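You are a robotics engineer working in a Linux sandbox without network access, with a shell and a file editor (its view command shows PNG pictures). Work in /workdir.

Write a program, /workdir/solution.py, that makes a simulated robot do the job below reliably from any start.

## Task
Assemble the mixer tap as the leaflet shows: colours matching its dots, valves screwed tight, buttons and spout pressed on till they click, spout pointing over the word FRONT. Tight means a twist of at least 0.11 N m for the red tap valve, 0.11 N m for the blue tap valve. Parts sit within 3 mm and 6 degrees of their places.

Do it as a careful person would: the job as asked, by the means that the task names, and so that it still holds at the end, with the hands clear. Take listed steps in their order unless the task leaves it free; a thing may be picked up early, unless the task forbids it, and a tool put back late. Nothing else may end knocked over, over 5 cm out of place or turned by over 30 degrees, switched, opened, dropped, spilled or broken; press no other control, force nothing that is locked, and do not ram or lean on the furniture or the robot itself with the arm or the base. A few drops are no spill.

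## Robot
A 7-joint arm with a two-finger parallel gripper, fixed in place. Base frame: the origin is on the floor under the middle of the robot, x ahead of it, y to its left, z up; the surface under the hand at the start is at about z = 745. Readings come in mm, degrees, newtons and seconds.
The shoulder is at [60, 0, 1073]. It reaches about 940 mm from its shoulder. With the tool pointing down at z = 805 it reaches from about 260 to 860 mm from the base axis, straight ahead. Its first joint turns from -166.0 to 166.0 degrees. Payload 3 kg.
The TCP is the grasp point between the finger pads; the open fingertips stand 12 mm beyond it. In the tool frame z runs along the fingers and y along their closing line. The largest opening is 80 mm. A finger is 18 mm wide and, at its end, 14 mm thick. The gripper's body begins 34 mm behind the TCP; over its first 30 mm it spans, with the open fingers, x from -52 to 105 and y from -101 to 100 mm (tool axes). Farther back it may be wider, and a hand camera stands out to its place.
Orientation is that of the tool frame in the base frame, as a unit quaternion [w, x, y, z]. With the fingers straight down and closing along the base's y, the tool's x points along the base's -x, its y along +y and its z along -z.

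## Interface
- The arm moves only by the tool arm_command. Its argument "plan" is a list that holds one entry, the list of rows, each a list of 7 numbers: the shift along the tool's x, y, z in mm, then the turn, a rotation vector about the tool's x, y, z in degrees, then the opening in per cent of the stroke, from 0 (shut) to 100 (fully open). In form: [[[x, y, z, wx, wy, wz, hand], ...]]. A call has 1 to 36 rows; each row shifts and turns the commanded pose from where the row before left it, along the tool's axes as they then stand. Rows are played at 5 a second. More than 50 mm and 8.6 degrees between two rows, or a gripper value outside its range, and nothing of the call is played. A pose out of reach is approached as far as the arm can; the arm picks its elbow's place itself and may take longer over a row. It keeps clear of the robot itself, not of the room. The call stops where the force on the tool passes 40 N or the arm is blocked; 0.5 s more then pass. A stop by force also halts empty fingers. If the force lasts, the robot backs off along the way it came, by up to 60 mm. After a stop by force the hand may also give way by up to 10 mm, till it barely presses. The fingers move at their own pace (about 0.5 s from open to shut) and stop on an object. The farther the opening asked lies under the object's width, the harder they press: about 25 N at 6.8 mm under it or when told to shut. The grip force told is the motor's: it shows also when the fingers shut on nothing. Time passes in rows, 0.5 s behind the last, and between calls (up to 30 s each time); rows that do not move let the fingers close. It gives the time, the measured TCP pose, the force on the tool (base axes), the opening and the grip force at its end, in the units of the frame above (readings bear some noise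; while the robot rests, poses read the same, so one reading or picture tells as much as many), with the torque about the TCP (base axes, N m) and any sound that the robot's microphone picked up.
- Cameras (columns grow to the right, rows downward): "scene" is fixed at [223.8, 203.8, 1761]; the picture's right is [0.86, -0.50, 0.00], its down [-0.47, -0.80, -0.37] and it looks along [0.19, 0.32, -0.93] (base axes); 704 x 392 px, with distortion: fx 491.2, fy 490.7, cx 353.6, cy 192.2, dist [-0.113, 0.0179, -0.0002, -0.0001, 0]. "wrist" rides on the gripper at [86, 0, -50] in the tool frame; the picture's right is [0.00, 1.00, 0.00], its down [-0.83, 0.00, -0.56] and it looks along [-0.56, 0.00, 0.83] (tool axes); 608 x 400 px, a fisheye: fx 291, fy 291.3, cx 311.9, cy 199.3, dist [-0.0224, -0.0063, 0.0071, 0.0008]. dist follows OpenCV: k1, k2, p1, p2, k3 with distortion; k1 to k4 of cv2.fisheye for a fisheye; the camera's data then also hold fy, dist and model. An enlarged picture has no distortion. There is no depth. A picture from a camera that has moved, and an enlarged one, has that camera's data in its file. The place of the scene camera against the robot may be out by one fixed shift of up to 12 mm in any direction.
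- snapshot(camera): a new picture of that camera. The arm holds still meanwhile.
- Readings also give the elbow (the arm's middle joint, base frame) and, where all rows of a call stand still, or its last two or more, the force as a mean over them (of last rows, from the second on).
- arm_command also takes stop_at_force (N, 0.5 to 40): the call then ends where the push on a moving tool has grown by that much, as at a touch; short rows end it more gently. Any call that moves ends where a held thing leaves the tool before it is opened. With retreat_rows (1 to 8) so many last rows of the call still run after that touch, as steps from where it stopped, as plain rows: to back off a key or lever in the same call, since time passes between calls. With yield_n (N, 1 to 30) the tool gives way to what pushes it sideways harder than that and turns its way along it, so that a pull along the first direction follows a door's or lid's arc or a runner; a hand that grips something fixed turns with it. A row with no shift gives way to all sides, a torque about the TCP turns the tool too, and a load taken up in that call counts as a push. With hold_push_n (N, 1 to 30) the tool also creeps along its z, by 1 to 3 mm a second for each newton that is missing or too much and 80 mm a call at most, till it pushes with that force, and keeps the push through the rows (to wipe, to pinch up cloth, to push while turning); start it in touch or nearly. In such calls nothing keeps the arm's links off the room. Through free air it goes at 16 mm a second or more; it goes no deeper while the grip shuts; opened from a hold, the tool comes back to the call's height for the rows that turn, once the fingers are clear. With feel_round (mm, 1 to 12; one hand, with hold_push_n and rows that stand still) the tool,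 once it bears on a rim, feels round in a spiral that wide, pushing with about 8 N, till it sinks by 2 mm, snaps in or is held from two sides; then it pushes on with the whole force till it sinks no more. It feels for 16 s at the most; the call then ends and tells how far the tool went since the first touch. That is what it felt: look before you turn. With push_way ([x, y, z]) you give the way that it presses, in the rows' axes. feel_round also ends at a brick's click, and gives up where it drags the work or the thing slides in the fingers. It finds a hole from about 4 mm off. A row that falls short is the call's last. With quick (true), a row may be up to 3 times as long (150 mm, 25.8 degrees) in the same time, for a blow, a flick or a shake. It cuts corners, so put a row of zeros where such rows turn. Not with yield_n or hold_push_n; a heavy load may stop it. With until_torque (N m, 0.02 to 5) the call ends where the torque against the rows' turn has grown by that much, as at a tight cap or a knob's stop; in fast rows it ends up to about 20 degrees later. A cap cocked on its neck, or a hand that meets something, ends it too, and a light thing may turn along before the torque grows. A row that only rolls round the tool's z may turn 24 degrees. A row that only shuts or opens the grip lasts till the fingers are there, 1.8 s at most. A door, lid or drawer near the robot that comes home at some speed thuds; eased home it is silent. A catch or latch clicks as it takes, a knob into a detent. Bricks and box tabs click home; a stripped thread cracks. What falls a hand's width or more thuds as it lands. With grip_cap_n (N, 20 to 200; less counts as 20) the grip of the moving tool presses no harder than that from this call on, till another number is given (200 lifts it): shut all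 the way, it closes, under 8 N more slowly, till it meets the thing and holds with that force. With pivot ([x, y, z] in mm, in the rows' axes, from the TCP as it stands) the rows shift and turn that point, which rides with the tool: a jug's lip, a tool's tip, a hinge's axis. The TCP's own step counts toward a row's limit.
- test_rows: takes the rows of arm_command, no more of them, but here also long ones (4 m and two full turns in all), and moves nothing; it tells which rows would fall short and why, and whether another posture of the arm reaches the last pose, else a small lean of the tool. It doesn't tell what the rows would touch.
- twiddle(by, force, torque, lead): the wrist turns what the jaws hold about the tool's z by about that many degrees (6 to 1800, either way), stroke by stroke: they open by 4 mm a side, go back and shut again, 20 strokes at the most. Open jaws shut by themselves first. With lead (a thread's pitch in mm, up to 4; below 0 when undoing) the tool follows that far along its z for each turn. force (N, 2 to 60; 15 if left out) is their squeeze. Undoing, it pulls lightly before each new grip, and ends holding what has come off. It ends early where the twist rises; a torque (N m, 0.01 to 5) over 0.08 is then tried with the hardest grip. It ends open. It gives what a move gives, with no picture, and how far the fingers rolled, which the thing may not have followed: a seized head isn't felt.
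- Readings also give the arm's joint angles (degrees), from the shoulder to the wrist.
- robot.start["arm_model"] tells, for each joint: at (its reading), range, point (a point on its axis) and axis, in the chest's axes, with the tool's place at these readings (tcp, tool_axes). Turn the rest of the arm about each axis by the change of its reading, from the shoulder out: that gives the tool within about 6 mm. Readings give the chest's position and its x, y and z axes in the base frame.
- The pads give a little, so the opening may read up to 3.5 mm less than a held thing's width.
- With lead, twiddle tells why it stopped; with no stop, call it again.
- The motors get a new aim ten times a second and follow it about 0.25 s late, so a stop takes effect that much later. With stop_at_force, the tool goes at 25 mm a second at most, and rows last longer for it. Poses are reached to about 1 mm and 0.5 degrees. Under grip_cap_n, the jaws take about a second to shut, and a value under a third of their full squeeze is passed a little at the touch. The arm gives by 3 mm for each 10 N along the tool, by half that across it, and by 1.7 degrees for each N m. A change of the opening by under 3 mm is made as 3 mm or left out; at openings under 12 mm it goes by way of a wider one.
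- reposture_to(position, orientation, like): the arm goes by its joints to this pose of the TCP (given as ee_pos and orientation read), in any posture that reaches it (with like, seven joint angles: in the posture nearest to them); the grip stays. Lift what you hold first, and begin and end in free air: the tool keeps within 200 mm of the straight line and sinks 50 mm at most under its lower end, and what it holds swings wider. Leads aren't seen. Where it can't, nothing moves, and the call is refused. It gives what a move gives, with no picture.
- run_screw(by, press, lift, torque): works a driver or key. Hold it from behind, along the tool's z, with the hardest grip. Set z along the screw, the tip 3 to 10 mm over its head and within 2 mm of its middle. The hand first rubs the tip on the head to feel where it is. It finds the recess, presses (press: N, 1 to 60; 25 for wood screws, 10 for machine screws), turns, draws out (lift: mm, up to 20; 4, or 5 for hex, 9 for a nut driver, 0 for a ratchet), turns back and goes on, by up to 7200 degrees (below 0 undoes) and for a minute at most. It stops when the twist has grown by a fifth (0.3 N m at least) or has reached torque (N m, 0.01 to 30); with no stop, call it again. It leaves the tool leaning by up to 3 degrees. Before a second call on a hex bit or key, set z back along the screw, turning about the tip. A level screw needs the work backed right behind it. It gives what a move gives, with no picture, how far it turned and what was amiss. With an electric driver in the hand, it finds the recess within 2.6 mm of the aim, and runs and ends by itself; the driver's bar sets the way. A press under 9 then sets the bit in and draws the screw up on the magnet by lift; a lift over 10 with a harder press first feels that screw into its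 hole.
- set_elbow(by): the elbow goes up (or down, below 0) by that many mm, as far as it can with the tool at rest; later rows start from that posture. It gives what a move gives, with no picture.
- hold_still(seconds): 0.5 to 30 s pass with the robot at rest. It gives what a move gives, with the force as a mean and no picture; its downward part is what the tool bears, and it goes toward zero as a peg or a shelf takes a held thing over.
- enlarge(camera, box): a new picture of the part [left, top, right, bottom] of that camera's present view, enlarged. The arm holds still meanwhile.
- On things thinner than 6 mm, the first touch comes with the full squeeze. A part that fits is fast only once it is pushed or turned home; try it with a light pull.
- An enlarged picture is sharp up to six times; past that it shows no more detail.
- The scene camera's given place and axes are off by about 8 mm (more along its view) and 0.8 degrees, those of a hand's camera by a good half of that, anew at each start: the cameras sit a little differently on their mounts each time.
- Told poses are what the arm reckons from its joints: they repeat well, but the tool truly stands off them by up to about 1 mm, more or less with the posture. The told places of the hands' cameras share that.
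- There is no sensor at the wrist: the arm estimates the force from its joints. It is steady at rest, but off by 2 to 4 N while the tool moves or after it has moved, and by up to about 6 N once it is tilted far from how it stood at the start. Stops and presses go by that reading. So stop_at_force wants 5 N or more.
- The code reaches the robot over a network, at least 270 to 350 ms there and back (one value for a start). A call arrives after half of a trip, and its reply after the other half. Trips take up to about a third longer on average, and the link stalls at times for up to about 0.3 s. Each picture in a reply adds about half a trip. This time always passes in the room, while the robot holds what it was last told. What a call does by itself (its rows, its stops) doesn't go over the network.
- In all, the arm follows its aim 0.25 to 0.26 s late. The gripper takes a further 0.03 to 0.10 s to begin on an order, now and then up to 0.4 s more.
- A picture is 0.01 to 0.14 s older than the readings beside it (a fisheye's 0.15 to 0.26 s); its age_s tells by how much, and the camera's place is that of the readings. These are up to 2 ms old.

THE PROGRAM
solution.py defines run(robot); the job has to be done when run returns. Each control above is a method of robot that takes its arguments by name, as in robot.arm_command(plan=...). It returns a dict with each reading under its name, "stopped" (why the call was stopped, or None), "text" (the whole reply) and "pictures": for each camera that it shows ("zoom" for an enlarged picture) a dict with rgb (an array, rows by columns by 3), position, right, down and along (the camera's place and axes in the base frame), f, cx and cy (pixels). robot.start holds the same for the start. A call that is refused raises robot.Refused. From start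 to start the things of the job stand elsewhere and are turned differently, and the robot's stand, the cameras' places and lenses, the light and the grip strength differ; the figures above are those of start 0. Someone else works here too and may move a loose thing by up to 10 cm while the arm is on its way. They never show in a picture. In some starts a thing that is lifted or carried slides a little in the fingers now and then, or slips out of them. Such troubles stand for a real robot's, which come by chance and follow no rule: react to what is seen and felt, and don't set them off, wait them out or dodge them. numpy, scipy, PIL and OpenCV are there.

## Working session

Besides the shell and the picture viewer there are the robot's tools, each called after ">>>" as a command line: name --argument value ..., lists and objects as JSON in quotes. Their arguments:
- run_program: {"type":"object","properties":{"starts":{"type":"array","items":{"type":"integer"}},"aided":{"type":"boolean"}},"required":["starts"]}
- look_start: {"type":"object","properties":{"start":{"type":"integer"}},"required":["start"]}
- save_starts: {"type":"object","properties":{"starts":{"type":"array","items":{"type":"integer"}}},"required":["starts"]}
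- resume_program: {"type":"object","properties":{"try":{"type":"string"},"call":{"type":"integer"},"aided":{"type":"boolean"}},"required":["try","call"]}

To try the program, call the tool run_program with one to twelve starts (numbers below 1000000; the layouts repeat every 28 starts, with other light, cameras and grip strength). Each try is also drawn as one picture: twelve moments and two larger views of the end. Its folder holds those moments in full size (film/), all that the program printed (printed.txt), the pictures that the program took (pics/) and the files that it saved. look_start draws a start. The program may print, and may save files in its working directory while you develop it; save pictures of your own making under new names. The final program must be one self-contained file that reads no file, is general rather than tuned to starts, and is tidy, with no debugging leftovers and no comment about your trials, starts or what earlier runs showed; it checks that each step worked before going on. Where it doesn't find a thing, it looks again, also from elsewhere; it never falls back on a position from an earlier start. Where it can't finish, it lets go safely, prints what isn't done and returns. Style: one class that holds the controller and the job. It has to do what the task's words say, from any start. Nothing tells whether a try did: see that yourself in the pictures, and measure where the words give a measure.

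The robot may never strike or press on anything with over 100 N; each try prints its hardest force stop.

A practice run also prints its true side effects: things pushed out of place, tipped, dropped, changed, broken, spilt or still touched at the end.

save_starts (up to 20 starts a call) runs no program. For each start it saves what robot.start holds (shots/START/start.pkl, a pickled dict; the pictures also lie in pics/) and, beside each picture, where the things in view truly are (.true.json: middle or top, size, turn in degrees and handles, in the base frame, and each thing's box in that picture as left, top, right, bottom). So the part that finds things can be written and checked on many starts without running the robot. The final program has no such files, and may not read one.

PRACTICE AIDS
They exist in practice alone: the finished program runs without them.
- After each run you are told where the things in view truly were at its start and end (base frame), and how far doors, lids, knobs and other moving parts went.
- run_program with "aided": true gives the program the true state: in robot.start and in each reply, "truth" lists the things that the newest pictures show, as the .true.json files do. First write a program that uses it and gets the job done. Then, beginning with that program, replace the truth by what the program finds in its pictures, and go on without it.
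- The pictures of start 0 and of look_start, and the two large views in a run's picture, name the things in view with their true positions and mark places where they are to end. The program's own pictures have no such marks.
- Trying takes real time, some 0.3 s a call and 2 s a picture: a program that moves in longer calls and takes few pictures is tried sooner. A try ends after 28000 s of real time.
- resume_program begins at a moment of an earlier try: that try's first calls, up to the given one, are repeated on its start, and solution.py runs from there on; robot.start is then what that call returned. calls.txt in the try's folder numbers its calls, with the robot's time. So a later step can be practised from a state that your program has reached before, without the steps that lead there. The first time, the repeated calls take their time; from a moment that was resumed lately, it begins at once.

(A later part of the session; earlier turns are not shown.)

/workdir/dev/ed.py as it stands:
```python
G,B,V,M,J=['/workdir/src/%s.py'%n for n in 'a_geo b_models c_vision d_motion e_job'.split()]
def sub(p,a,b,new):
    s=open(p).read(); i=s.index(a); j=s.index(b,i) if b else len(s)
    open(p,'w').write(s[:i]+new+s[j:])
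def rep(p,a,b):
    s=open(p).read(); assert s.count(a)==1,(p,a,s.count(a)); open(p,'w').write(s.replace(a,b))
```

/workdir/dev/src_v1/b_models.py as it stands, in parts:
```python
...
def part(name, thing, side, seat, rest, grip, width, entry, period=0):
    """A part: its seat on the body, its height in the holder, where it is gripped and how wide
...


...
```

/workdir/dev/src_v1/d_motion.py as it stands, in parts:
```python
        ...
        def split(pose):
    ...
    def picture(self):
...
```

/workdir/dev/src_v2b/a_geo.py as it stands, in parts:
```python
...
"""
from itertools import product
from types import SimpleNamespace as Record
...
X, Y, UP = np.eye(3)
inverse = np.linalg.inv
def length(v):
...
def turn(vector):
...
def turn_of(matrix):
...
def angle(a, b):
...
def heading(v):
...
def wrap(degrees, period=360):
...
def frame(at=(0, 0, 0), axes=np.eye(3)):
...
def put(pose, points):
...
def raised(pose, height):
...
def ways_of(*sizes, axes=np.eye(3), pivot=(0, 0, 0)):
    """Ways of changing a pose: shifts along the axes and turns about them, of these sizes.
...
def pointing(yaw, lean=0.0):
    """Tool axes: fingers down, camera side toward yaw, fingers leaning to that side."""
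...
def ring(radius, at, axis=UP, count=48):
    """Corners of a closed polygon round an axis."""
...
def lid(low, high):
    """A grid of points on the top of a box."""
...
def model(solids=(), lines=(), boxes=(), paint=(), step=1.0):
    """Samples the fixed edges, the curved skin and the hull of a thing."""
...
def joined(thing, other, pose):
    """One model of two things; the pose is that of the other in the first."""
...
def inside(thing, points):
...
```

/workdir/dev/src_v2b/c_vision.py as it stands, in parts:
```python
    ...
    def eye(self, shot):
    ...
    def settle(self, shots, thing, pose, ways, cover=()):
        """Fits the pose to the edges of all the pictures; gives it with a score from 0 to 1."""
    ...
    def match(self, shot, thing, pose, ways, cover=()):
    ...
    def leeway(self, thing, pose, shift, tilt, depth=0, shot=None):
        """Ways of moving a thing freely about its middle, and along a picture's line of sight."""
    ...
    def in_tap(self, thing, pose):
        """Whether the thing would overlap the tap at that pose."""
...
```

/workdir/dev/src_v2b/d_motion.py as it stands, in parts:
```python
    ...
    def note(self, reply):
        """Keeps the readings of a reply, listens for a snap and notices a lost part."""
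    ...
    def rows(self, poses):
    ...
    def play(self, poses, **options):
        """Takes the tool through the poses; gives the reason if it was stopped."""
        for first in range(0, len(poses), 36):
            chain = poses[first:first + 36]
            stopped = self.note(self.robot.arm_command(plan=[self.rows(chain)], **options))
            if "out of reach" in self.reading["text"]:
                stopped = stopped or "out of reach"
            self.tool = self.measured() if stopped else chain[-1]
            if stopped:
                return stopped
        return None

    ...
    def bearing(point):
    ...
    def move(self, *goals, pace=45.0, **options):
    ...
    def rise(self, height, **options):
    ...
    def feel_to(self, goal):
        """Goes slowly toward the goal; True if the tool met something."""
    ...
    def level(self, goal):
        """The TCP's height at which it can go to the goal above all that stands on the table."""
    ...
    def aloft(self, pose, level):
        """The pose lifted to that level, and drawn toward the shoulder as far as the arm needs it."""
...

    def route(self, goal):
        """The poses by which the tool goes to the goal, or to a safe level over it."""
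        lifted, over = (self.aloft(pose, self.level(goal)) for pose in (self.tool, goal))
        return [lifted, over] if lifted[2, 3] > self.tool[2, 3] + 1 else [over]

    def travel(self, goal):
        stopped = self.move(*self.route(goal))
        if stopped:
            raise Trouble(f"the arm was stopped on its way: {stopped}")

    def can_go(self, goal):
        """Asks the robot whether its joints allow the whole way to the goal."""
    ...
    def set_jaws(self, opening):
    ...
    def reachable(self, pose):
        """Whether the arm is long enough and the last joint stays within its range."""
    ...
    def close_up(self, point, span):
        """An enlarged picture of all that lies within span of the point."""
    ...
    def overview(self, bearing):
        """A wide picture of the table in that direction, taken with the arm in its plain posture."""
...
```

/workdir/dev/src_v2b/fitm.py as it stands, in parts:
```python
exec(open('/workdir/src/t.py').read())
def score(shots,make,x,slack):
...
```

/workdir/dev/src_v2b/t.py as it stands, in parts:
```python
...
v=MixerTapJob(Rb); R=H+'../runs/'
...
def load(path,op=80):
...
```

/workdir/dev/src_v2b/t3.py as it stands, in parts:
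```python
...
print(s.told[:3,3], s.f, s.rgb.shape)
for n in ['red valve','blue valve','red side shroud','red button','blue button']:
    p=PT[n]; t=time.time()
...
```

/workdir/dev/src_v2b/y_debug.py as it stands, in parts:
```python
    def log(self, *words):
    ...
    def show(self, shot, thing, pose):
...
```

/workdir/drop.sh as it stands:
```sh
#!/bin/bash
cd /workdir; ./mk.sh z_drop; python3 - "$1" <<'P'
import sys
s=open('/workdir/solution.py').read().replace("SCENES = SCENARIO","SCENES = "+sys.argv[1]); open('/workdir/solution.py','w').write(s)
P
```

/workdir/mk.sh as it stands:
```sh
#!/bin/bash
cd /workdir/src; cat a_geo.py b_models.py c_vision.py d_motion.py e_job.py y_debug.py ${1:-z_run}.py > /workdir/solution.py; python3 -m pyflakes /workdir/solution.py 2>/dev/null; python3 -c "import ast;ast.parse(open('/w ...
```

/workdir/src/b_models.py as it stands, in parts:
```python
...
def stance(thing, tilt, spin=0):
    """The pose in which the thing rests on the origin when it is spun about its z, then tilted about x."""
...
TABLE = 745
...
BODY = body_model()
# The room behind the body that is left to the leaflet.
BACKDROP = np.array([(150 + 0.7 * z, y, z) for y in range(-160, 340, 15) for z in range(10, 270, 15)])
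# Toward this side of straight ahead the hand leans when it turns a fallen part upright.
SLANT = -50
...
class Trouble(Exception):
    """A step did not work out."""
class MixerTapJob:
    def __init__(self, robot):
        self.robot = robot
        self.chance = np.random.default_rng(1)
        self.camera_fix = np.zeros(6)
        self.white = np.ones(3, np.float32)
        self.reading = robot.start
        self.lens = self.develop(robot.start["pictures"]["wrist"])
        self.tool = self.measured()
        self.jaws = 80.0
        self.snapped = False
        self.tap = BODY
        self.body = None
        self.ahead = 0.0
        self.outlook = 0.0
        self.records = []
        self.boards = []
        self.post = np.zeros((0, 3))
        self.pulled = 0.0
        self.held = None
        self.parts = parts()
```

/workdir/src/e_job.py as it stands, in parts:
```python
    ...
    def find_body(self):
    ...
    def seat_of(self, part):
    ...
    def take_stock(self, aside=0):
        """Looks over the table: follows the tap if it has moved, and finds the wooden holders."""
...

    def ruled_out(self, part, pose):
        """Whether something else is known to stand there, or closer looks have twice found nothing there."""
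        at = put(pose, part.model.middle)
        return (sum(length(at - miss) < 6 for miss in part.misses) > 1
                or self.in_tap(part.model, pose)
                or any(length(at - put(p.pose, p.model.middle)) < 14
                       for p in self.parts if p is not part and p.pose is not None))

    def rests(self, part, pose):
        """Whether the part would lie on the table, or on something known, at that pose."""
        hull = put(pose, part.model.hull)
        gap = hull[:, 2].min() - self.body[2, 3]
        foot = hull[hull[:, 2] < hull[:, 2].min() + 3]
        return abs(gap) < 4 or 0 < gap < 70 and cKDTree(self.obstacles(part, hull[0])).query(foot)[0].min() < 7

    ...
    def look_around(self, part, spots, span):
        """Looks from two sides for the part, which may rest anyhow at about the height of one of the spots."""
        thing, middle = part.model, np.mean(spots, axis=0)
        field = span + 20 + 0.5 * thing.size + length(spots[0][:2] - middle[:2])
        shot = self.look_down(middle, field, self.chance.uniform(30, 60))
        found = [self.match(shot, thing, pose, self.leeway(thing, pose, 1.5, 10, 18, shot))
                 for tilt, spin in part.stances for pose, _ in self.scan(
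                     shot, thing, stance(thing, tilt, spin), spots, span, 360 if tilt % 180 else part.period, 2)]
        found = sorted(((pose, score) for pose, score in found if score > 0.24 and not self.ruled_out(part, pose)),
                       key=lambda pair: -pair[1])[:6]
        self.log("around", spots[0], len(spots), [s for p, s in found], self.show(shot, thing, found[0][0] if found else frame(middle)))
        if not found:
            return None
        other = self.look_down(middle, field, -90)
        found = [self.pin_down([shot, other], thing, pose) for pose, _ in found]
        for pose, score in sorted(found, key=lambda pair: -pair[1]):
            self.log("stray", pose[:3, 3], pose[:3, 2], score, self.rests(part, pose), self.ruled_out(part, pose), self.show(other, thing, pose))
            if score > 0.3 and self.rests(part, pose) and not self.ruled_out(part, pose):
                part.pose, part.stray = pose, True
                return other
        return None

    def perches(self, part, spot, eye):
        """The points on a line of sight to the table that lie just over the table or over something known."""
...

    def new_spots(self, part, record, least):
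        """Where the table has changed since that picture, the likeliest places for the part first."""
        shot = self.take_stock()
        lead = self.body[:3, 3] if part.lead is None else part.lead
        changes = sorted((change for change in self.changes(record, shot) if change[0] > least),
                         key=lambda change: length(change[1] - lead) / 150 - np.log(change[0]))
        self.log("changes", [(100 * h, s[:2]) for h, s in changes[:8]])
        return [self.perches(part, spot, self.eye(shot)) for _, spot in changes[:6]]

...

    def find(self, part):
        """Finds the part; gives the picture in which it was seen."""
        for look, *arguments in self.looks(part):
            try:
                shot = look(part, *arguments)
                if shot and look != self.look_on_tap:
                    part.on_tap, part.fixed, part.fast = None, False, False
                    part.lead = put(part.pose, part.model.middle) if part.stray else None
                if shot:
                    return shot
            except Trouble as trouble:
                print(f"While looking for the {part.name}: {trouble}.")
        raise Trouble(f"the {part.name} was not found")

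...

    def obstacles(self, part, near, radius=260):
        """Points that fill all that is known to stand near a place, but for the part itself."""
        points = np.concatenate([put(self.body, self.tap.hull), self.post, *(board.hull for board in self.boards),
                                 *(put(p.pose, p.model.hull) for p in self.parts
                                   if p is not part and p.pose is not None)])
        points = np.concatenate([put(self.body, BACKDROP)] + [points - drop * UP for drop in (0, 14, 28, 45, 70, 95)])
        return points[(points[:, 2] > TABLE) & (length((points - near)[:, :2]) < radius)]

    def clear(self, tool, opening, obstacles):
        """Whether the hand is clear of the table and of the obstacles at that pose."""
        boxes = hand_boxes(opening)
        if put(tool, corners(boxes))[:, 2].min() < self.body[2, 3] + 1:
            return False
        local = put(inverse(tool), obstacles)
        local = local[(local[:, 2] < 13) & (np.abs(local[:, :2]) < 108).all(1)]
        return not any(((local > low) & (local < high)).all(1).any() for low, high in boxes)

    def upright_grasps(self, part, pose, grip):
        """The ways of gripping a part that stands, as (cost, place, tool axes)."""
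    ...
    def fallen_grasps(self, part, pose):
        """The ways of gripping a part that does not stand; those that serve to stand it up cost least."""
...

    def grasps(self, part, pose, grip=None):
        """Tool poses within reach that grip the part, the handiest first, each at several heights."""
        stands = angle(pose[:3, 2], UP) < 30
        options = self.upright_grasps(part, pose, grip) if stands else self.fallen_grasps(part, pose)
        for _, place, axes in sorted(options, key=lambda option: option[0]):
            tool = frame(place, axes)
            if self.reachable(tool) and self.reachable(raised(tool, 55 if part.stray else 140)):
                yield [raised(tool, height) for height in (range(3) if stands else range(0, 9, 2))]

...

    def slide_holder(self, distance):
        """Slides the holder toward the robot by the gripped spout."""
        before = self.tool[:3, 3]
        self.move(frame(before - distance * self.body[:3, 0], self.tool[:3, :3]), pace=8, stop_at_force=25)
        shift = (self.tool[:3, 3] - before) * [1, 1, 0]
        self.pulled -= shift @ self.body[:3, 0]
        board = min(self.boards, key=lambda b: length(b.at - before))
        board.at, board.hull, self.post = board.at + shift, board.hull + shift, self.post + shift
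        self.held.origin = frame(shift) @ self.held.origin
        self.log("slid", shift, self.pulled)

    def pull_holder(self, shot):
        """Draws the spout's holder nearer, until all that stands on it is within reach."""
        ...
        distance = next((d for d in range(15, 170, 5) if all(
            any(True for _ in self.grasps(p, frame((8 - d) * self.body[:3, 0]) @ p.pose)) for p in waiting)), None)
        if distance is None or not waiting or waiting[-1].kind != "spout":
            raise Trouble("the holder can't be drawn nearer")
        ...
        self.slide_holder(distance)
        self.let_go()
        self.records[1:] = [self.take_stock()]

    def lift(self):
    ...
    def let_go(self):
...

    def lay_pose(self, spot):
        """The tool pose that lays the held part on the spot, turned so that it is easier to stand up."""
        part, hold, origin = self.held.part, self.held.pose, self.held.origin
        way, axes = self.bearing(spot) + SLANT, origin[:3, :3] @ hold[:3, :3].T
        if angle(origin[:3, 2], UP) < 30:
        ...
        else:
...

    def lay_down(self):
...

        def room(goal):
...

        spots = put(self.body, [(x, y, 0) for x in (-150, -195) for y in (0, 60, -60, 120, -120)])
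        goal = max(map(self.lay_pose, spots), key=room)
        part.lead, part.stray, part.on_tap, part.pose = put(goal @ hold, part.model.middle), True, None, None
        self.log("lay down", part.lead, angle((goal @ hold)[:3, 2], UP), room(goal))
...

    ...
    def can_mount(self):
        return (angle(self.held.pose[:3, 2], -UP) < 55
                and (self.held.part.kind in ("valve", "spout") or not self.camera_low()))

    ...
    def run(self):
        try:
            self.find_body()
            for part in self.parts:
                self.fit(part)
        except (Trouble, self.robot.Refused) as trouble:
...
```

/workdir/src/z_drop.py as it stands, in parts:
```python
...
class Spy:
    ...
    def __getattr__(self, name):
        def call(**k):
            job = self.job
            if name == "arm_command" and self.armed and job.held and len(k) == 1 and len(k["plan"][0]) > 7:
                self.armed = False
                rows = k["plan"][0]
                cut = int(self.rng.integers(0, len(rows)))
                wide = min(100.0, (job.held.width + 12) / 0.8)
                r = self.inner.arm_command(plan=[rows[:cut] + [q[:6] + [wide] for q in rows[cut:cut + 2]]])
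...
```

```bash
cd /workdir && cat > /tmp/e.py <<'P'
exec(open('/workdir/dev/ed.py').read())
# fitted twins are never taken for a missing part
sub(J,'    def ruled_out(self, part, pose):','    def rests(self, part, pose):','''    def ruled_out(self, part, pose):
        """Whether something else is known to stand there, or closer looks have twice found nothing there."""
        at = put(pose, part.model.middle)
        others = [put(self.seat_of(p) if p.done else p.pose, p.model.middle) for p in self.parts
                  if p is not part and (p.kind == part.kind if p.done else p.pose is not None)]
        return (sum(length(at - miss) < 6 for miss in part.misses) > 1
                or any(length(at - other) < 14 for other in others)
                or self.in_tap(part.model, pose))

''')
rep(J,'if score > 0.3 and self.rests(part, pose)','if score > 0.33 and self.rests(part, pose)')
# side views
sub(J,'    def new_spots(self, part, record, least):','    def find(self, part):','''    def new_spots(self, part, before, least, aside=0):
        """Where the table has changed since that picture, the likeliest places for the part first."""
        shot = self.overview(self.outlook + aside) if aside else self.take_stock()
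        lead = self.body[:3, 3] if part.lead is None else part.lead
        changes = sorted((change for change in self.changes(before, shot) if change[0] > least),
                         key=lambda change: length(change[1] - lead) / 150 - np.log(change[0]))
        self.log("changes", aside, [(100 * h, s[:2]) for h, s in changes[:8]])
        spots = [self.perches(part, spot, self.eye(shot)) for _, spot in changes]
        return [perches for perches in spots if len(perches) == 1][:3] if aside else spots[:6]

    def looks(self, part):
        """The places to look for the part, the likeliest first, as (method, arguments...)."""
        near, lead = 22 + 0.3 * part.model.size, part.lead

        def changed(*since):
            return [(self.look_around, perches, near) for perches in self.new_spots(part, *since)]

        if part.on_tap is not None:
            yield self.look_on_tap, part.on_tap
        elif lead is not None and part.stray:
            yield self.look_around, self.perches(part, np.r_[lead[:2], TABLE + 8], lead + 500 * UP), near
        elif lead is None or any(length((board.at - lead)[:2]) < 100 for board in self.boards):
            yield self.look_on_holders, None
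        for least, aside in ((0.06, 0), (0.02, 20), (0, -20)):
            yield from changed(self.last_view, least)
            if part.on_tap is not None:
                yield self.look_on_tap, raised(self.seat_of(part), 4)
            yield self.look_on_holders, aside
            for way, view in self.first_views.items():
                yield from changed(view, least, way)
            for x, y in product((20, -160, 170), (200, -200, 0, 400, -400)) if aside > 0 else []:
                yield self.look_around, [put(self.body, [x, y, 12])], 110

''')
rep(J,'''        self.let_go()
        self.records[1:] = [self.take_stock()]''','''        self.let_go()
        self.last_view = self.take_stock()''')
rep(J,'''        self.records[1:] = [self.take_stock()]
        for _ in range(14):''','''        self.last_view = self.take_stock()
        for _ in range(16):''')
rep(J,'''            self.find_body()
''','''            self.find_body()
            self.first_views = {aside: self.overview(self.outlook + aside) for aside in (-45, 45, 0)}
''')
rep(B,'        self.records = []\n','        self.first_views = {}\n        self.last_view = None\n')
# obstacles and grasps
sub(J,'    def obstacles(self, part, near, radius=260):','    def clear(self','''    def obstacles(self, part, near, radius=260):
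        """Points that fill all that is known to stand near a place, but for the part itself."""
        points = np.concatenate([put(self.body, self.tap.hull), self.post, *(board.hull for board in self.boards),
                                 *(put(p.pose, p.model.hull) for p in self.parts
                                   if p is not part and p.pose is not None)])
        foot = LEAFLET
        if part.pose is not None:
            foot = max(foot, 2 + (put(inverse(self.body) @ part.pose, part.model.hull) @ [1, 0, -SLOPE]).max())
        leaflet = [(foot + SLOPE * z, y, z) for y in range(-160, 340, 15) for z in range(10, 270, 15)]
        points = np.concatenate([put(self.body, leaflet)] + [points - drop * UP for drop in (0, 14, 28, 45, 70, 95)])
        return points[(points[:, 2] > TABLE) & (length((points - near)[:, :2]) < radius)]

''')
sub(B,'# The room behind the body','# Toward this side','''# The room behind the body that is left to the leaflet: where its foot may begin, and how it leans back.
LEAFLET, SLOPE = 150, 0.7
''')
sub(J,'    def grasps(self, part, pose, grip=None):','    def slide_holder','''    def true_grasps(self, part, pose, grip=None):
        """Grasps within reach that leave the part as it is, the handiest first."""
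        stands = angle(pose[:3, 2], UP) < 30
        options = self.upright_grasps(part, pose, grip) if stands else self.fallen_grasps(part, pose)
        for _, place, axes in sorted(options, key=lambda option: option[0]):
            tool = frame(place, axes)
            if self.reachable(tool) and self.reachable(raised(tool, 55 if part.stray else 140)):
                for height in range(3) if stands else range(0, 9, 2):
                    yield Record(tool=raised(tool, height), opening=part.width + 14, rough=False, stands=stands)

    def rough_grasps(self, part, pose):
        """Grasps from any side, which may turn the part and serve only to get it out into the open."""
        hull, options = put(pose, part.model.hull), []
        for (place, _), yaw, lean in product(part.holds, range(0, 360, 10), range(-32, 57, 8)):
            tool = frame(put(pose, place), pointing(yaw, lean))
            x, y, _ = put(inverse(tool), hull).T
            y = y[(np.abs(x) < 11) & (np.abs(y) < 45)]
            if np.ptp(y) < 70 and self.reachable(tool) and self.reachable(raised(tool, 55)):
                options.append((np.ptp(y) + abs(lean) / 2, np.ptp(y), tool @ frame((y.min() + y.max()) / 2 * Y)))
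        for _, width, tool in sorted(options, key=lambda option: option[0]):
            for height in range(0, 13, 3):
                yield Record(tool=raised(tool, height), opening=width + 8, rough=True, stands=False)

    def grasp_for(self, part, pose, grip=None):
        """The handiest grasp that is clear of all else, or None."""
        around = self.obstacles(part, pose[:3, 3], 320)
        with_part = np.r_[around, put(pose, part.model.hull)]
        grasps = chain(self.true_grasps(part, pose, grip), self.rough_grasps(part, pose) if part.stray else [])
        return next((g for g in grasps if self.clear(g.tool, g.opening, around if g.stands else with_part)
                     and (not part.stray or self.can_go(g.tool))), None)

    def look_closer(self, part, shot):
        """Measures the part anew from the hand's present place; gives its pose and that picture."""
        thing, pose = part.model, part.pose
        near = self.close_up(put(pose, thing.middle), 22 + 0.45 * thing.size)
        spin = part.period and min(4, 200 / thing.size)
        ways = self.leeway(thing, pose, 3, 4) if part.stray else ways_of(4, 4, 0, 0, 0, spin)
        again, score = self.match(near, thing, pose, ways)
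        self.log("near", again[:3, 3] - pose[:3, 3], score, self.show(near, thing, again))
        if score < 0.28 or length(put(again, thing.middle) - put(pose, thing.middle)) > 5:
            part.lead, part.stray = put(pose, thing.middle), True
            part.misses.append(part.lead)
            raise Trouble(f"the {part.name} is not where it was seen")
        ways = self.leeway(thing, pose, 1, 3) if part.stray else ways_of(1, 1, 1, 0, 0, spin)
        pose, score = max((self.settle([shot, near], thing, start, ways) for start in (pose, again)),
                          key=lambda pair: pair[1])
        self.log("both", pose[:3, 3], heading(pose[:3, 0]), pose[:3, 2], score)
        return pose, near

    def grip(self, part, shot, grip=None):
        """Closes on the part after a second look from close by."""
        grasp = self.grasp_for(part, part.pose, grip)
        if grasp is None:
            raise Trouble(f"the hand can't get at the {part.name}")
        self.jaws, planned = grasp.opening, grasp.tool
        self.travel(raised(planned, 48))
        if self.feel_to(raised(planned, 48)):
            raise Trouble(f"something is in the way to the {part.name}")
        pose, near = self.look_closer(part, shot)
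        tool = (self.grasp_for(part, pose, grip) or grasp).tool
        if grasp.rough or tool is planned or length(turn_of(inverse(planned) @ tool)) > 8 or length(
                (tool - planned)[:3, 3]) > 12:
            tool = frame(put(pose @ inverse(part.pose), planned[:3, 3]), planned[:3, :3])
        goal = frame(self.tool[:3, 3] + tool[:3, 3] - near.hand[:3, 3], tool[:3, :3])
        if self.move(raised(goal, 36), goal, pace=8, stop_at_force=14):
            if length((self.tool - goal)[:3, 3]) > 4 or not part.stray:
                raise Trouble(f"the fingers met something beside the {part.name}")
            self.rise(2)
            tool = frame((self.tool - goal)[:3, 3]) @ tool
        width = self.set_jaws(0)
        self.log("width", width, "lean", angle(tool[:3, 2], -UP), "yaw", wrap(heading(tool[:3, 0]) - self.ahead), "rough" * grasp.rough)
        if width < 6 or grasp.stands and abs(width - part.width) > 3.5:
            raise Trouble(f"the fingers missed the {part.name}")
        self.held = Record(part=part, pose=inverse(tool) @ pose, origin=pose, width=width, rough=grasp.rough)

''')
rep(J,'any(True for _ in self.grasps(p,','any(self.true_grasps(p,')
rep(G,'from itertools import product','from itertools import chain, product')
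rep(M,'''            chain = poses[first:first + 36]
            stopped = self.note(self.robot.arm_command(plan=[self.rows(chain)], **options))''','''            batch = poses[first:first + 36]
            stopped = self.note(self.robot.arm_command(plan=[self.rows(batch)], **options))''')
rep(M,'else chain[-1]','else batch[-1]')
rep(J,'''        return (angle(self.held.pose[:3, 2], -UP) < 55
''','''        return (not self.held.rough and angle(self.held.pose[:3, 2], -UP) < 55
''')
rep(J,'''    def lay_pose(self, spot):''','''    def lay_pose(self, spot, slant):''')
rep(J,'''        way, axes = self.bearing(spot) + SLANT, origin''','''        way, axes = self.bearing(spot) + slant, origin''')
rep(J,'''        goal = max(map(self.lay_pose, spots), key=room)
''','''        goals = [self.lay_pose(spot, slant) for slant in (SLANT, SLANT - 25) for spot in spots]
        goal = max(goals, key=lambda g: (self.reachable(g), room(g)))
''')
# detour
sub(M,'    def route(self, goal):','    def travel(self, goal):','''    def detour(self, start, end):
        """Poses in front of the tap by which the held part goes round tall things instead of over them."""
        line = np.linspace(start, end, 40)[:, :2, 3]
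        line = line[np.minimum(length(line - line[0]), length(line - line[-1])) > 60]
        points = self.obstacles(self.held.part, start[:3, 3], 800)
        if not len(line) or cKDTree(points[points[:, 2] > TABLE + 58, :2]).query(line)[0].min() > 25:
            return []
        poses = []
        for pose in (start, end):
            at = put(self.body, put(inverse(self.body), pose[:3, 3]) * [0, 0.9, 1] - 145 * X)
            poses.append(frame(at, turn((self.bearing(at) - self.bearing(pose[:3, 3])) * UP) @ pose[:3, :3]))
        return poses

    def route(self, goal):
        """The poses by which the tool goes to the goal, or to a safe level over it."""
        lifted, over = (self.aloft(pose, self.level(goal)) for pose in (self.tool, goal))
        return ([lifted] * bool(lifted[2, 3] > self.tool[2, 3] + 1)
                + (self.detour(lifted, over) if self.held else []) + [over])

''')
P
python3 /tmp/e.py && ./mk.sh z_dbg && python3 dev/lint.py; python3 -c "import mujoco" 2>&1 | tail -1; grep -n "records" src/*.py
```

```text
unknown self. set()
unused methods set()
unused attrs set()
undefined set()
unused top set()
long lines [1465, 1469, 1484]
```

```bash
cd /workdir && ls shots/7 shots/7/pics 2>/dev/null | head; python3 - <<'P'
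import json,glob
for s in (7,15):
    f=glob.glob(f'/workdir/shots/{s}/**/*scene*.true.json',recursive=True)[0]
    d=json.load(open(f))
    for t in (d if isinstance(d,list) else d.get('things',d)):
        print(s,{k:t[k] for k in t if k in('name','centre','size','yaw')})
P
```

```text
shots/7:
pics
start.pkl

shots/7/pics:
000_scene.json
000_scene.png
000_scene.true.json
000_wrist.json
000_wrist.png
7 {'name': 'tap shroud', 'centre': [301.0, 689.0, 784.0], 'size': [36.0, 36.0, 27.0], 'yaw': -35.0}
7 {'name': 'cross handle', 'centre': [750.0, 170.0, 781.0], 'size': [58.0, 58.0, 16.0], 'yaw': -45.0}
7 {'name': 'tap shroud', 'centre': [235.0, 734.0, 784.0], 'size': [36.0, 36.0, 27.0], 'yaw': -35.0}
7 {'name': 'cross handle', 'centre': [817.0, 237.0, 781.0], 'size': [58.0, 58.0, 16.0], 'yaw': -45.0}
7 {'name': 'red tap valve', 'centre': [264.0, 635.0, 788.0], 'size': [24.0, 24.0, 70.0], 'yaw': -35.0}
7 {'name': 'red index button', 'centre': [269.0, 784.0, 778.0], 'size': [21.0, 21.0, 14.0], 'yaw': -35.0}
7 {'name': 'blue tap valve', 'centre': [198.0, 681.0, 788.0], 'size': [24.0, 24.0, 70.0], 'yaw': -35.0}
7 {'name': 'blue index button', 'centre': [335.0, 738.0, 778.0], 'size': [21.0, 21.0, 14.0], 'yaw': -35.0}
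7 {'name': 'tap spout', 'centre': [724.0, 278.0, 819.0], 'size': [32.0, 164.0, 133.0], 'yaw': -45.0}
7 {'name': 'tap body', 'centre': [537.0, 403.0, 780.0], 'size': [280.0, 110.0, 70.0], 'yaw': -45.0}
7 {'name': 'valve holder', 'centre': [265.0, 707.0, 758.0], 'size': [160.0, 190.0, 26.0], 'yaw': -35.0}
15 {'name': 'tap shroud', 'centre': [743.0, 229.0, 784.0], 'size': [36.0, 36.0, 27.0], 'yaw': -81.0}
15 {'name': 'cross handle', 'centre': [700.0, -460.0, 781.0], 'size': [58.0, 58.0, 16.0], 'yaw': -90.0}
15 {'name': 'tap shroud', 'centre': [730.0, 308.0, 784.0], 'size': [36.0, 36.0, 27.0], 'yaw': -81.0}
15 {'name': 'cross handle', 'centre': [795.0, -460.0, 781.0], 'size': [58.0, 58.0, 16.0], 'yaw': -90.0}
15 {'name': 'red tap valve', 'centre': [679.0, 219.0, 788.0], 'size': [24.0, 24.0, 70.0], 'yaw': -81.0}
15 {'name': 'red index button', 'centre': [790.0, 318.0, 778.0], 'size': [21.0, 21.0, 14.0], 'yaw': -81.0}
15 {'name': 'blue tap valve', 'centre': [666.0, 298.0, 788.0], 'size': [24.0, 24.0, 70.0], 'yaw': -81.0}
15 {'name': 'blue index button', 'centre': [803.0, 239.0, 778.0], 'size': [21.0, 21.0, 14.0], 'yaw': -81.0}
15 {'name': 'tap spout', 'centre': [759.0, -365.0, 819.0], 'size': [32.0, 164.0, 133.0], 'yaw': -90.0}
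```

```bash
cd /workdir && cat > dev/mc.py <<'P'
exec(open('/workdir/src/t.py').read())
import sys
v.can_go=lambda g: True
rng=np.random.default_rng(int(sys.argv[2]) if len(sys.argv)>2 else 0)
def setup(part,far):
    sh=np.array([36,35,0])*far
    v.body=frame(np.array([537,403,745])+sh,turn(45*UP)); v.ahead=45; v.tap=BODY
    def board(at,yaw,size):
        half=np.r_[size,0]/2; return Record(at=np.array(at)+sh,hull=put(frame(np.array(at)+sh,turn(yaw*UP)),lid(-half,half)),T=frame(np.array(at)+sh,turn(yaw*UP)),half=half)
    v.boards=[board([265,707,771],-35,(160,190)),board([760,244,771],-45,(200,190))]
    home={"red valve":(264,635),"blue valve":(198,681),"red side's shroud":(301,689),"blue side's shroud":(235,734),"red side's handle":(750,170),"blue side's handle":(817,237),"red button":(269,784),"blue button":(335,738),"spout":(771,325)}
    before=True
    for p in v.parts:
        if p is part: before=False
        p.done=before; p.stray=p is part
        p.pose=None if before or p is part else frame(np.r_[home[p.name],771+p.rest]+sh,turn(45*UP))
        if before: v.tap=joined(v.tap,p.model,frame([0,p.side*90,p.seat]))
    v.post=put(frame(np.array([771,325,771])+sh,turn(45*UP)),ring(7,(-135,0,47),count=8))
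def sample(part):
    th=part.model
    tilts={"valve":[99],"shroud":[0,180,93,93],"handle":[0],"button":[0,90,90],"spout":[92,-92]}[part.kind]
    while 1:
        rest=stance(th,rng.choice(tilts))
        where=rng.choice(["plate","near","behind","leaf","board"],p=[.25,.35,.15,.1,.15])
        if where=="plate": at=put(v.body,[rng.uniform(-52,52),rng.uniform(-135,135),12])
        elif where=="near": at=put(v.body,[rng.uniform(-110,0),rng.uniform(-200,200),0])
        elif where=="behind": at=put(v.body,[rng.uniform(0,130),rng.uniform(-200,200),0])
        elif where=="leaf": at=put(v.body,[rng.uniform(150,168),rng.uniform(-120,250),0])
        else:
            b=v.boards[rng.integers(2)]; at=put(b.T,rng.uniform(-1,1,3)*b.half)
        yaw=rng.uniform(0,360)
        if where=="leaf" and part.kind in("shroud","button"): yaw=45+rng.choice([0,180])+rng.normal(0,10)
        pose=frame(at,turn(yaw*UP))@rest
        hull=put(pose,th.hull); part.pose=pose
        if inside(v.tap,put(inverse(v.body),hull+0.5*UP)).any(): continue
        if any((np.abs(put(inverse(b.T),hull)[:,:2])<b.half[:2]).all(1)[hull[:,2]<770].any() for b in v.boards): continue
        oth=[put(p.pose,p.model.hull) for p in v.parts if p is not part and p.pose is not None]
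        if oth and cKDTree(np.concatenate(oth)).query(hull)[0].min()<4: continue
        return where,pose
from collections import Counter
for name in sys.argv[1].split(','):
    part=[p for p in v.parts if name in p.name][-1]; C=Counter(); bad=[]; t0=time.time()
    for k in range(int(sys.argv[3]) if len(sys.argv)>3 else 60):
        setup(part,k%2); where,pose=sample(part)
        g=v.grasp_for(part,pose)
        r='none' if g is None else 'rough' if g.rough else 'true'
        C[where,r]+=1
        if g is None:
            L=inverse(v.body)@pose; bad.append((str(where),k%2,put(L,part.model.middle).round().tolist(),L[:3,2].round(1).tolist()))
    print(part.name,round(time.time()-t0),'s',' '.join('%s/%s:%d'%(a,b,n) for (a,b),n in sorted(C.items())))
    for b in bad[:12]: print('   ',b)
P
(python3 dev/mc.py valve,shroud,spout 0 50 > /tmp/m1.txt 2>&1 &  python3 dev/mc.py handle,button 0 70 > /tmp/m2.txt 2>&1; wait); cat /tmp/m1.txt /tmp/m2.txt
```

```text
blue valve 27 s behind/none:1 behind/rough:8 behind/true:3 board/none:1 board/rough:3 board/true:2 leaf/rough:8 leaf/true:8 near/rough:4 near/true:9 plate/rough:2 plate/true:1
    ('behind', 1, [123.0, -149.0, 9.0], [-1.0, 0.1, -0.2])
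    ('board', 1, [110.0, -256.0, 35.0], [-1.0, -0.0, -0.2])
blue side's shroud 11 s behind/rough:1 behind/true:6 board/none:2 board/rough:1 board/true:5 leaf/rough:8 leaf/true:9 near/true:15 plate/rough:1 plate/true:2
    ('board', 0, [22.0, -224.0, 40.0], [0.0, 0.0, 1.0])
    ('board', 1, [41.0, -206.0, 44.0], [-0.8, 0.6, -0.1])
spout 3 s board/true:29 leaf/rough:2 leaf/true:11 near/true:4 plate/true:4
blue side's handle 18 s behind/rough:7 behind/true:5 board/none:3 board/rough:1 board/true:15 leaf/rough:4 leaf/true:13 near/rough:2 near/true:13 plate/none:1 plate/rough:1 plate/true:5
    ('plate', 1, [49.0, 105.0, 20.0], [0.0, 0.0, 1.0])
    ('board', 1, [93.0, -271.0, 34.0], [0.0, 0.0, 1.0])
    ('board', 0, [25.0, -261.0, 34.0], [0.0, 0.0, 1.0])
    ('board', 0, [8.0, -251.0, 34.0], [0.0, 0.0, 1.0])
blue button 40 s behind/rough:2 behind/true:4 board/none:2 board/rough:2 board/true:11 leaf/none:1 leaf/rough:9 leaf/true:5 near/rough:7 near/true:12 plate/none:6 plate/rough:8 plate/true:1
    ('plate', 1, [36.0, -65.0, 22.0], [0.7, -0.7, 0.0])
    ('plate', 0, [28.0, -131.0, 19.0], [0.0, 0.0, 1.0])
    ('board', 1, [86.0, -246.0, 36.0], [-0.4, 0.9, 0.0])
    ('leaf', 1, [159.0, -88.0, 11.0], [0.0, 1.0, 0.0])
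    ('plate', 1, [32.0, 92.0, 22.0], [1.0, 0.1, 0.0])
    ('plate', 1, [34.0, 49.0, 19.0], [0.0, 0.0, 1.0])
    ('board', 0, [135.0, -189.0, 33.0], [0.0, 0.0, 1.0])
    ('plate', 1, [37.0, -87.0, 19.0], [0.0, 0.0, 1.0])
    ('plate', 1, [-24.0, -124.0, 22.0], [0.3, 1.0, 0.0])
```

```bash
cd /workdir && cat > /tmp/e.py <<'P'
exec(open('/workdir/dev/ed.py').read())
Z='/workdir/src/z_drop.py'
rep(Z,'''and len(k["plan"][0]) > 7:
''','''and len(k["plan"][0]) > 3 and not (len(k["plan"][0]) == 36 and self.rng.random() < 0.45):
''')
rep(Z,'''                cut = int(self.rng.integers(0, len(rows)))
''','''                cut = int(self.rng.integers(max(0, len(rows) - 7) if self.rng.random() < 0.3 else 0, len(rows)))
''')
P
python3 /tmp/e.py && ./drop.sh '[(None,1,1,("shroud","handle","button"))]' && python3 dev/lint.py
```

```text
unknown self. set()
unused methods set()
unused attrs set()
undefined set()
unused top set()
long lines [1465, 1469, 1480, 1486, 1500, 1501]
```

>>> run_program --starts '[13,14,16,17]' --aided true

```text
start 13: the program ran to its end; ended at 1452 s after 472 calls; force stops 0; side effects: mx handle was dropped, not set down; mx handle was dropped, not set down; mx shroud was dropped, not set down; mx shroud was dropped, not set down; picture: runs/027_start13/film.png
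truly, at the start (base frame, mm): tap shroud middle [342.0, 636.0, 784.0], turned -44.0 degrees; cross handle middle [814.0, 122.0, 781.0], turned -49.0 degrees; tap shroud middle [285.0, 692.0, 784.0], turned -44.0 degrees; cross handle middle [886.0, 185.0, 781.0], turned -49.0 degrees; red tap valve middle [297.0, 590.0, 788.0], turned -44.0 degrees; red index button middle [327.0, 735.0, 778.0], turned -44.0 degrees; blue tap valve middle [240.0, 646.0, 788.0], turned -44.0 degrees; blue index button middle [384.0, 679.0, 778.0], turned -44.0 degrees; tap spout middle [796.0, 233.0, 819.0], turned -49.0 degrees; tap body middle [573.0, 368.0, 780.0], turned -45.0 degrees
truly, at the end (base frame, mm): tap shroud middle [637.0, 304.0, 820.0], turned -131.0 degrees; cross handle middle [510.0, 432.0, 842.0], turned 45.0 degrees; tap shroud middle [509.0, 431.0, 820.0], turned -101.0 degrees; cross handle middle [636.0, 304.0, 842.0], turned 45.0 degrees; red index button middle [509.0, 431.0, 858.0], turned -68.0 degrees; blue index button middle [636.0, 304.0, 858.0], turned -54.0 degrees; tap spout middle [526.0, 321.0, 862.0], turned -45.0 degrees; tap body middle [573.0, 368.0, 780.0], turned -45.0 degrees; mixer tap leaflet middle [704.0, 611.0, 878.0], turned -38.0 degrees; spout holder middle [821.0, 200.0, 781.0], turned -54.0 degrees
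truly, parts that move: vice handle turns from 0 (shut) to 4900 (open) degrees: 0 at the start, 0 to 0 on the way, 0 at the end; vice jaw slides from -2 (shut) to 55 (open) mm: -2 at the start, -2 to -2 on the way, -2 at the end
Trying again: the red side's shroud slipped out of the fingers.
Trying again: the blue side's shroud slipped out of the fingers.
Trying again: the blue side's shroud slipped out of the fingers.
Trying again: the red side's handle slipped out of the fingers.
Trying again: the red side's handle slipped out of the fingers.
Trying again: something is in the way to the red side's handle.
Trying again: the blue side's handle slipped out of the fingers.
Trying again: the red button slipped out of the fingers.
Trying again: the blue button slipped out of the fingers.
The tap is assembled.

start 14: the program ran to its end; ended at 11557 s after 1781 calls; force stops 0; side effects: mx spout on the floor; picture: runs/027_start14/film.png
truly, at the start (base frame, mm): tap shroud middle [366.0, 585.0, 784.0], turned -44.0 degrees; cross handle middle [820.0, 99.0, 781.0], turned -45.0 degrees; tap shroud middle [308.0, 640.0, 784.0], turned -44.0 degrees; cross handle middle [887.0, 166.0, 781.0], turned -45.0 degrees; red tap valve middle [321.0, 538.0, 788.0], turned -44.0 degrees; red index button middle [350.0, 683.0, 778.0], turned -44.0 degrees; blue tap valve middle [263.0, 593.0, 788.0], turned -44.0 degrees; blue index button middle [407.0, 628.0, 778.0], turned -44.0 degrees; tap spout middle [795.0, 208.0, 819.0], turned -45.0 degrees; tap body middle [608.0, 332.0, 780.0], turned -45.0 degrees
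truly, at the end (base frame, mm): tap shroud middle [671.0, 268.0, 820.0], turned -31.0 degrees; cross handle middle [672.0, 268.0, 842.0], turned 134.0 degrees; tap shroud middle [544.0, 396.0, 820.0], turned -67.0 degrees; cross handle middle [544.0, 396.0, 842.0], turned 45.0 degrees; red index button middle [545.0, 396.0, 858.0], turned -93.0 degrees; blue index button middle [672.0, 268.0, 858.0], turned -25.0 degrees; tap body middle [608.0, 332.0, 780.0], turned -45.0 degrees; mixer tap leaflet middle [830.0, 497.0, 878.0], turned -40.0 degrees; spout holder middle [821.0, 177.0, 781.0], turned -52.0 degrees
truly, parts that move: vice handle turns from 0 (shut) to 4900 (open) degrees: 0 at the start, 0 to 0 on the way, 0 at the end; vice jaw slides from -2 (shut) to 55 (open) mm: -2 at the start, -2 to -2 on the way, -2 at the end
Trying again: the red side's shroud slipped out of the fingers.
Trying again: the red side's shroud is not where it was seen.
Trying again: the fingers missed the blue side's shroud.
Trying again: the blue side's shroud slipped out of the fingers.
Trying again: the red side's handle slipped out of the fingers.
Trying again: the blue side's handle slipped out of the fingers.
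Trying again: the red button slipped out of the fingers.
Trying again: the blue button slipped out of the fingers.
Trying again: the blue button slipped out of the fingers.
Trying again: the spout slipped out of the fingers.
Trying again: the spout is not where it was seen.
Trying again: the spout is not where it was seen.
Trying again: the spout is not where it was seen.
Trying again: the spout is not where it was seen.
Trying again: the spout is not where it was seen.
Trying again: the spout is not where it was seen.
Trying again: the spout is not where it was seen.
Trying again: the spout is not where it was seen.
Trying again: the spout is not where it was seen.
Trying again: the spout is not where it was seen.
Trying again: the fingers missed the spout.
Trying again: the spout is not where it was seen.
Trying again: the spout is not where it was seen.
Trying again: the spout is not where it was seen.
Trying again: the spout is not where it was seen.
Giving up: the spout could not be fitted.
Not done: spout.

start 16: the program ran to its end; ended at 1183 s after 312 calls; force stops 0; side effects: none; picture: runs/027_start16/film.png
truly, at the start (base frame, mm): tap shroud middle [328.0, 646.0, 784.0], turned -44.0 degrees; cross handle middle [785.0, 134.0, 781.0], turned -45.0 degrees; tap shroud middle [271.0, 702.0, 784.0], turned -44.0 degrees; cross handle middle [852.0, 202.0, 781.0], turned -45.0 degrees; red tap valve middle [282.0, 599.0, 788.0], turned -44.0 degrees; red index button middle [312.0, 745.0, 778.0], turned -44.0 degrees; blue tap valve middle [225.0, 655.0, 788.0], turned -44.0 degrees; blue index button middle [370.0, 689.0, 778.0], turned -44.0 degrees; tap spout middle [759.0, 243.0, 819.0], turned -45.0 degrees; tap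 body middle [573.0, 368.0, 780.0], turned -45.0 degrees; spout holder middle [795.0, 209.0, 781.0], turned -45.0 degrees
truly, at the end (base frame, mm): tap shroud middle [636.0, 304.0, 820.0], turned -110.0 degrees; cross handle middle [509.0, 431.0, 842.0], turned 46.0 degrees; tap shroud middle [509.0, 432.0, 820.0], turned -90.0 degrees; cross handle middle [636.0, 304.0, 842.0], turned 45.0 degrees; red tap valve middle [509.0, 431.0, 824.0], turned 16.0 degrees; red index button middle [391.0, 628.0, 756.0], turned -127.0 degrees; blue tap valve middle [636.0, 304.0, 824.0], turned 15.0 degrees; blue index button middle [370.0, 689.0, 778.0], turned -44.0 degrees; tap spout middle [732.0, 218.0, 819.0], turned -45.0 degrees; mixer tap leaflet middle [680.0, 614.0, 878.0], turned -43.0 degrees; valve holder middle [296.0, 670.0, 758.0], turned -44.0 degrees; tap body middle [572.0, 368.0, 780.0], turned -45.0 degrees
truly, parts that move: vice handle turns from 0 (shut) to 4900 (open) degrees: 0 at the start, 0 to 0 on the way, 0 at the end; vice jaw slides from -2 (shut) to 55 (open) mm: -2 at the start, -2 to -2 on the way, -2 at the end
Trying again: the red side's shroud slipped out of the fingers.
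Trying again: the blue side's shroud slipped out of the fingers.
Trying again: the red button slipped out of the fingers.
Trying again: the hand can't get at the red button.
Trying again: the hand can't get at the red button.
Trying again: the hand can't get at the red button.
Trying again: the hand can't get at the red button.
Trying again: the hand can't get at the red button.
Trying again: the hand can't get at the red button.
Trying again: the hand can't get at the red button.
Trying again: the hand can't get at the red button.
Trying again: the hand can't get at the red button.
Trying again: the hand can't get at the red button.
Trying again: the hand can't get at the red button.
Trying again: the hand can't get at the red button.
Trying again: the hand can't get at the red button.
Trying again: the hand can't get at the red button.
Trying again: the hand can't get at the red button.
Giving up: the red button could not be fitted.
Not done: red button, blue button, spout.

start 17: the program ran to its end; ended at 1471 s after 474 calls; force stops 0; side effects: mx handle was dropped, not set down; mx shroud was dropped, not set down; mx handle was dropped, not set down; picture: runs/027_start17/film.png
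truly, at the start (base frame, mm): tap shroud middle [311.0, 669.0, 784.0], turned -47.0 degrees; cross handle middle [750.0, 170.0, 781.0], turned -45.0 degrees; tap shroud middle [256.0, 728.0, 784.0], turned -47.0 degrees; cross handle middle [817.0, 237.0, 781.0], turned -45.0 degrees; red tap valve middle [264.0, 625.0, 788.0], turned -47.0 degrees; red index button middle [300.0, 769.0, 778.0], turned -47.0 degrees; blue tap valve middle [209.0, 684.0, 788.0], turned -47.0 degrees; blue index button middle [355.0, 710.0, 778.0], turned -47.0 degrees; tap spout middle [724.0, 278.0, 819.0], turned -45.0 degrees; tap body middle [537.0, 403.0, 780.0], turned -45.0 degrees; spout holder middle [760.0, 244.0, 781.0], turned -45.0 degrees
truly, at the end (base frame, mm): tap shroud middle [473.0, 466.0, 820.0], turned -71.0 degrees; cross handle middle [473.0, 467.0, 842.0], turned 135.0 degrees; tap shroud middle [601.0, 340.0, 820.0], turned -77.0 degrees; cross handle middle [600.0, 339.0, 842.0], turned 135.0 degrees; red index button middle [474.0, 466.0, 858.0], turned -80.0 degrees; blue tap valve middle [601.0, 339.0, 824.0], turned 15.0 degrees; blue index button middle [570.0, 315.0, 764.0], turned -70.0 degrees; tap spout middle [715.0, 271.0, 819.0], turned -45.0 degrees; tap body middle [537.0, 403.0, 780.0], turned -45.0 degrees; spout holder middle [753.0, 237.0, 781.0], turned -43.0 degrees; mixer tap leaflet middle [758.0, 568.0, 878.0], turned -48.0 degrees
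truly, parts that move: vice handle turns from 0 (shut) to 4900 (open) degrees: 0 at the start, 0 to 0 on the way, 0 at the end; vice jaw slides from -2 (shut) to 55 (open) mm: -2 at the start, -2 to -2 on the way, -2 at the end
Trying again: the red side's shroud slipped out of the fingers.
Trying again: the blue side's shroud slipped out of the fingers.
Trying again: the red side's handle slipped out of the fingers.
Trying again: the blue side's handle slipped out of the fingers.
Trying again: the red button is not where it was seen.
Trying again: the red button slipped out of the fingers.
Trying again: the blue button slipped out of the fingers.
Trying again: something is in the way to the blue button.
Trying again: something is in the way to the blue button.
Trying again: something is in the way to the blue button.
Trying again: the fingers met something beside the blue button.
Trying again: something is in the way to the blue button.
Trying again: the fingers met something beside the blue button.
Trying again: something is in the way to the blue button.
Trying again: something is in the way to the blue button.
Trying again: something is in the way to the blue button.
Trying again: something is in the way to the blue button.
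Trying again: the fingers met something beside the blue button.
Trying again: something is in the way to the blue button.
Trying again: something is in the way to the blue button.
Trying again: something is in the way to the blue button.
Trying again: something is in the way to the blue button.
Giving up: the blue button could not be fitted.
Not done: blue button, spout.
```

```bash
cd /workdir; ./lg.sh 027_start13 0 1500 "aside|press|boards|view|stock|body|fingers|every row|scan|around|test|target|held|both|near|stray|seat|lower|twiddle|changes" | cut -c1-130 | grep -v "heard: snap"
```

```text
0.0 SCENARIO None 1 1 ['shroud','handle','button']
24.9 calibrated [-3.39,1.94,7.93,-0.11,0.22,0.23] [572,367,745] 44.98 0.11
75.2 width 18.3 lean 0.0 yaw -59.3
177 DONE red valve 206 MB
212 width 18.3 lean 0.0 yaw -58.68
318 DONE blue valve 206 MB
347 width 33.3 lean 0.0 yaw 27.0
350 DROP red side's shroud 16 21 [471,474,928]
355 TROUBLE the red side's shroud slipped out of the fingers
371 truth [[[342,637,784],-44.0,0],[[446,502,758],-64.0,0]]
407 width 33.0 lean 0.0 yaw 37.45
435 DONE red side's shroud 206 MB
465 width 32.7 lean 0.0 yaw 21.09
467 DROP blue side's shroud 33 36 [549,226,929]
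476 TROUBLE the blue side's shroud slipped out of the fingers
485 truth [[[500,257,758],134,180],[[509,431,820],-101,0]]
558 truth [[[500,257,758],134,180],[[509,431,820],-101,0]]
593 width 34.5 lean 49.0 yaw -63.6
596 lay down [466,261,764] 104 60
!! 598 arm_command stopped in row 5: the held thing left the tool; the commanded pose is now the measured one [498,256,888] [1.1,-
598 TROUBLE the blue side's shroud slipped out of the fingers
606 truth [[[501,195,758],-153,0],[[509,431,820],-101,0]]
643 width 33.0 lean 0.0 yaw -21.18
671 DONE blue side's shroud 206 MB
714 width 57.3 lean 0.0 yaw -94.15
717 DROP red side's handle 28 36 [413,322,918]
725 TROUBLE the red side's handle slipped out of the fingers
736 truth [[[420,316,753],42.0,0],[[886,185,781],-49.0,0]]
779 width 57.3 lean 45.0 yaw -93.34
!! 826 arm_command heard: thud [465,306,1067] [-0.2,-0.4,0.3] 0.0
!! 826 arm_command stopped in row 6: the held thing left the tool; the commanded pose is now the measured one [465,306,1067] [-0.2
826 TROUBLE the red side's handle slipped out of the fingers
832 truth [[[485,325,753],-32.0,0],[[886,185,781],-49.0,0]]
!! 863 arm_command out of reach,approached as far as the arm can: row 8 (row 8: joint 1,7 at its end (1 is at the shoulder); short
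863 TROUBLE something is in the way to the red side's handle
907 width 30.3 lean 0.0 yaw 155 rough
911 lay down [466,261,753] 0.43 60
965 width 57.3 lean 0.0 yaw -74.89
990 DONE red side's handle 206 MB
1032 width 21.3 lean 0.0 yaw -4.08
1036 slid [-53.05,-53.02,0.0] 75.0
1082 width 57.3 lean 0.0 yaw -91.15
1084 DROP blue side's handle 7 36 [812,123,916]
1088 TROUBLE the blue side's handle slipped out of the fingers
1121 width 57.0 lean 0.0 yaw -92.39
1151 DONE blue side's handle 206 MB
1182 width 20.1 lean 0.0 yaw 25.06
1184 DROP red button 4 21 [326,735,919]
1188 TROUBLE the red button slipped out of the fingers
1207 width 20.1 lean 0.0 yaw 25.07
1240 DONE red button 206 MB
1272 width 20.1 lean 0.0 yaw 19.52
1274 DROP blue button 29 36 [487,248,919]
1282 TROUBLE the blue button slipped out of the fingers
1291 truth [[[509,431,858],-68.0,0],[[455,280,752],-60.0,0]]
1328 width 20.1 lean 0.0 yaw -9.68
1362 DONE blue button 206 MB
1396 width 21.3 lean 0.0 yaw -3.48
1401 slid [53.05,53.02,0.0] 0.0
1444 DONE spout 206 MB
```

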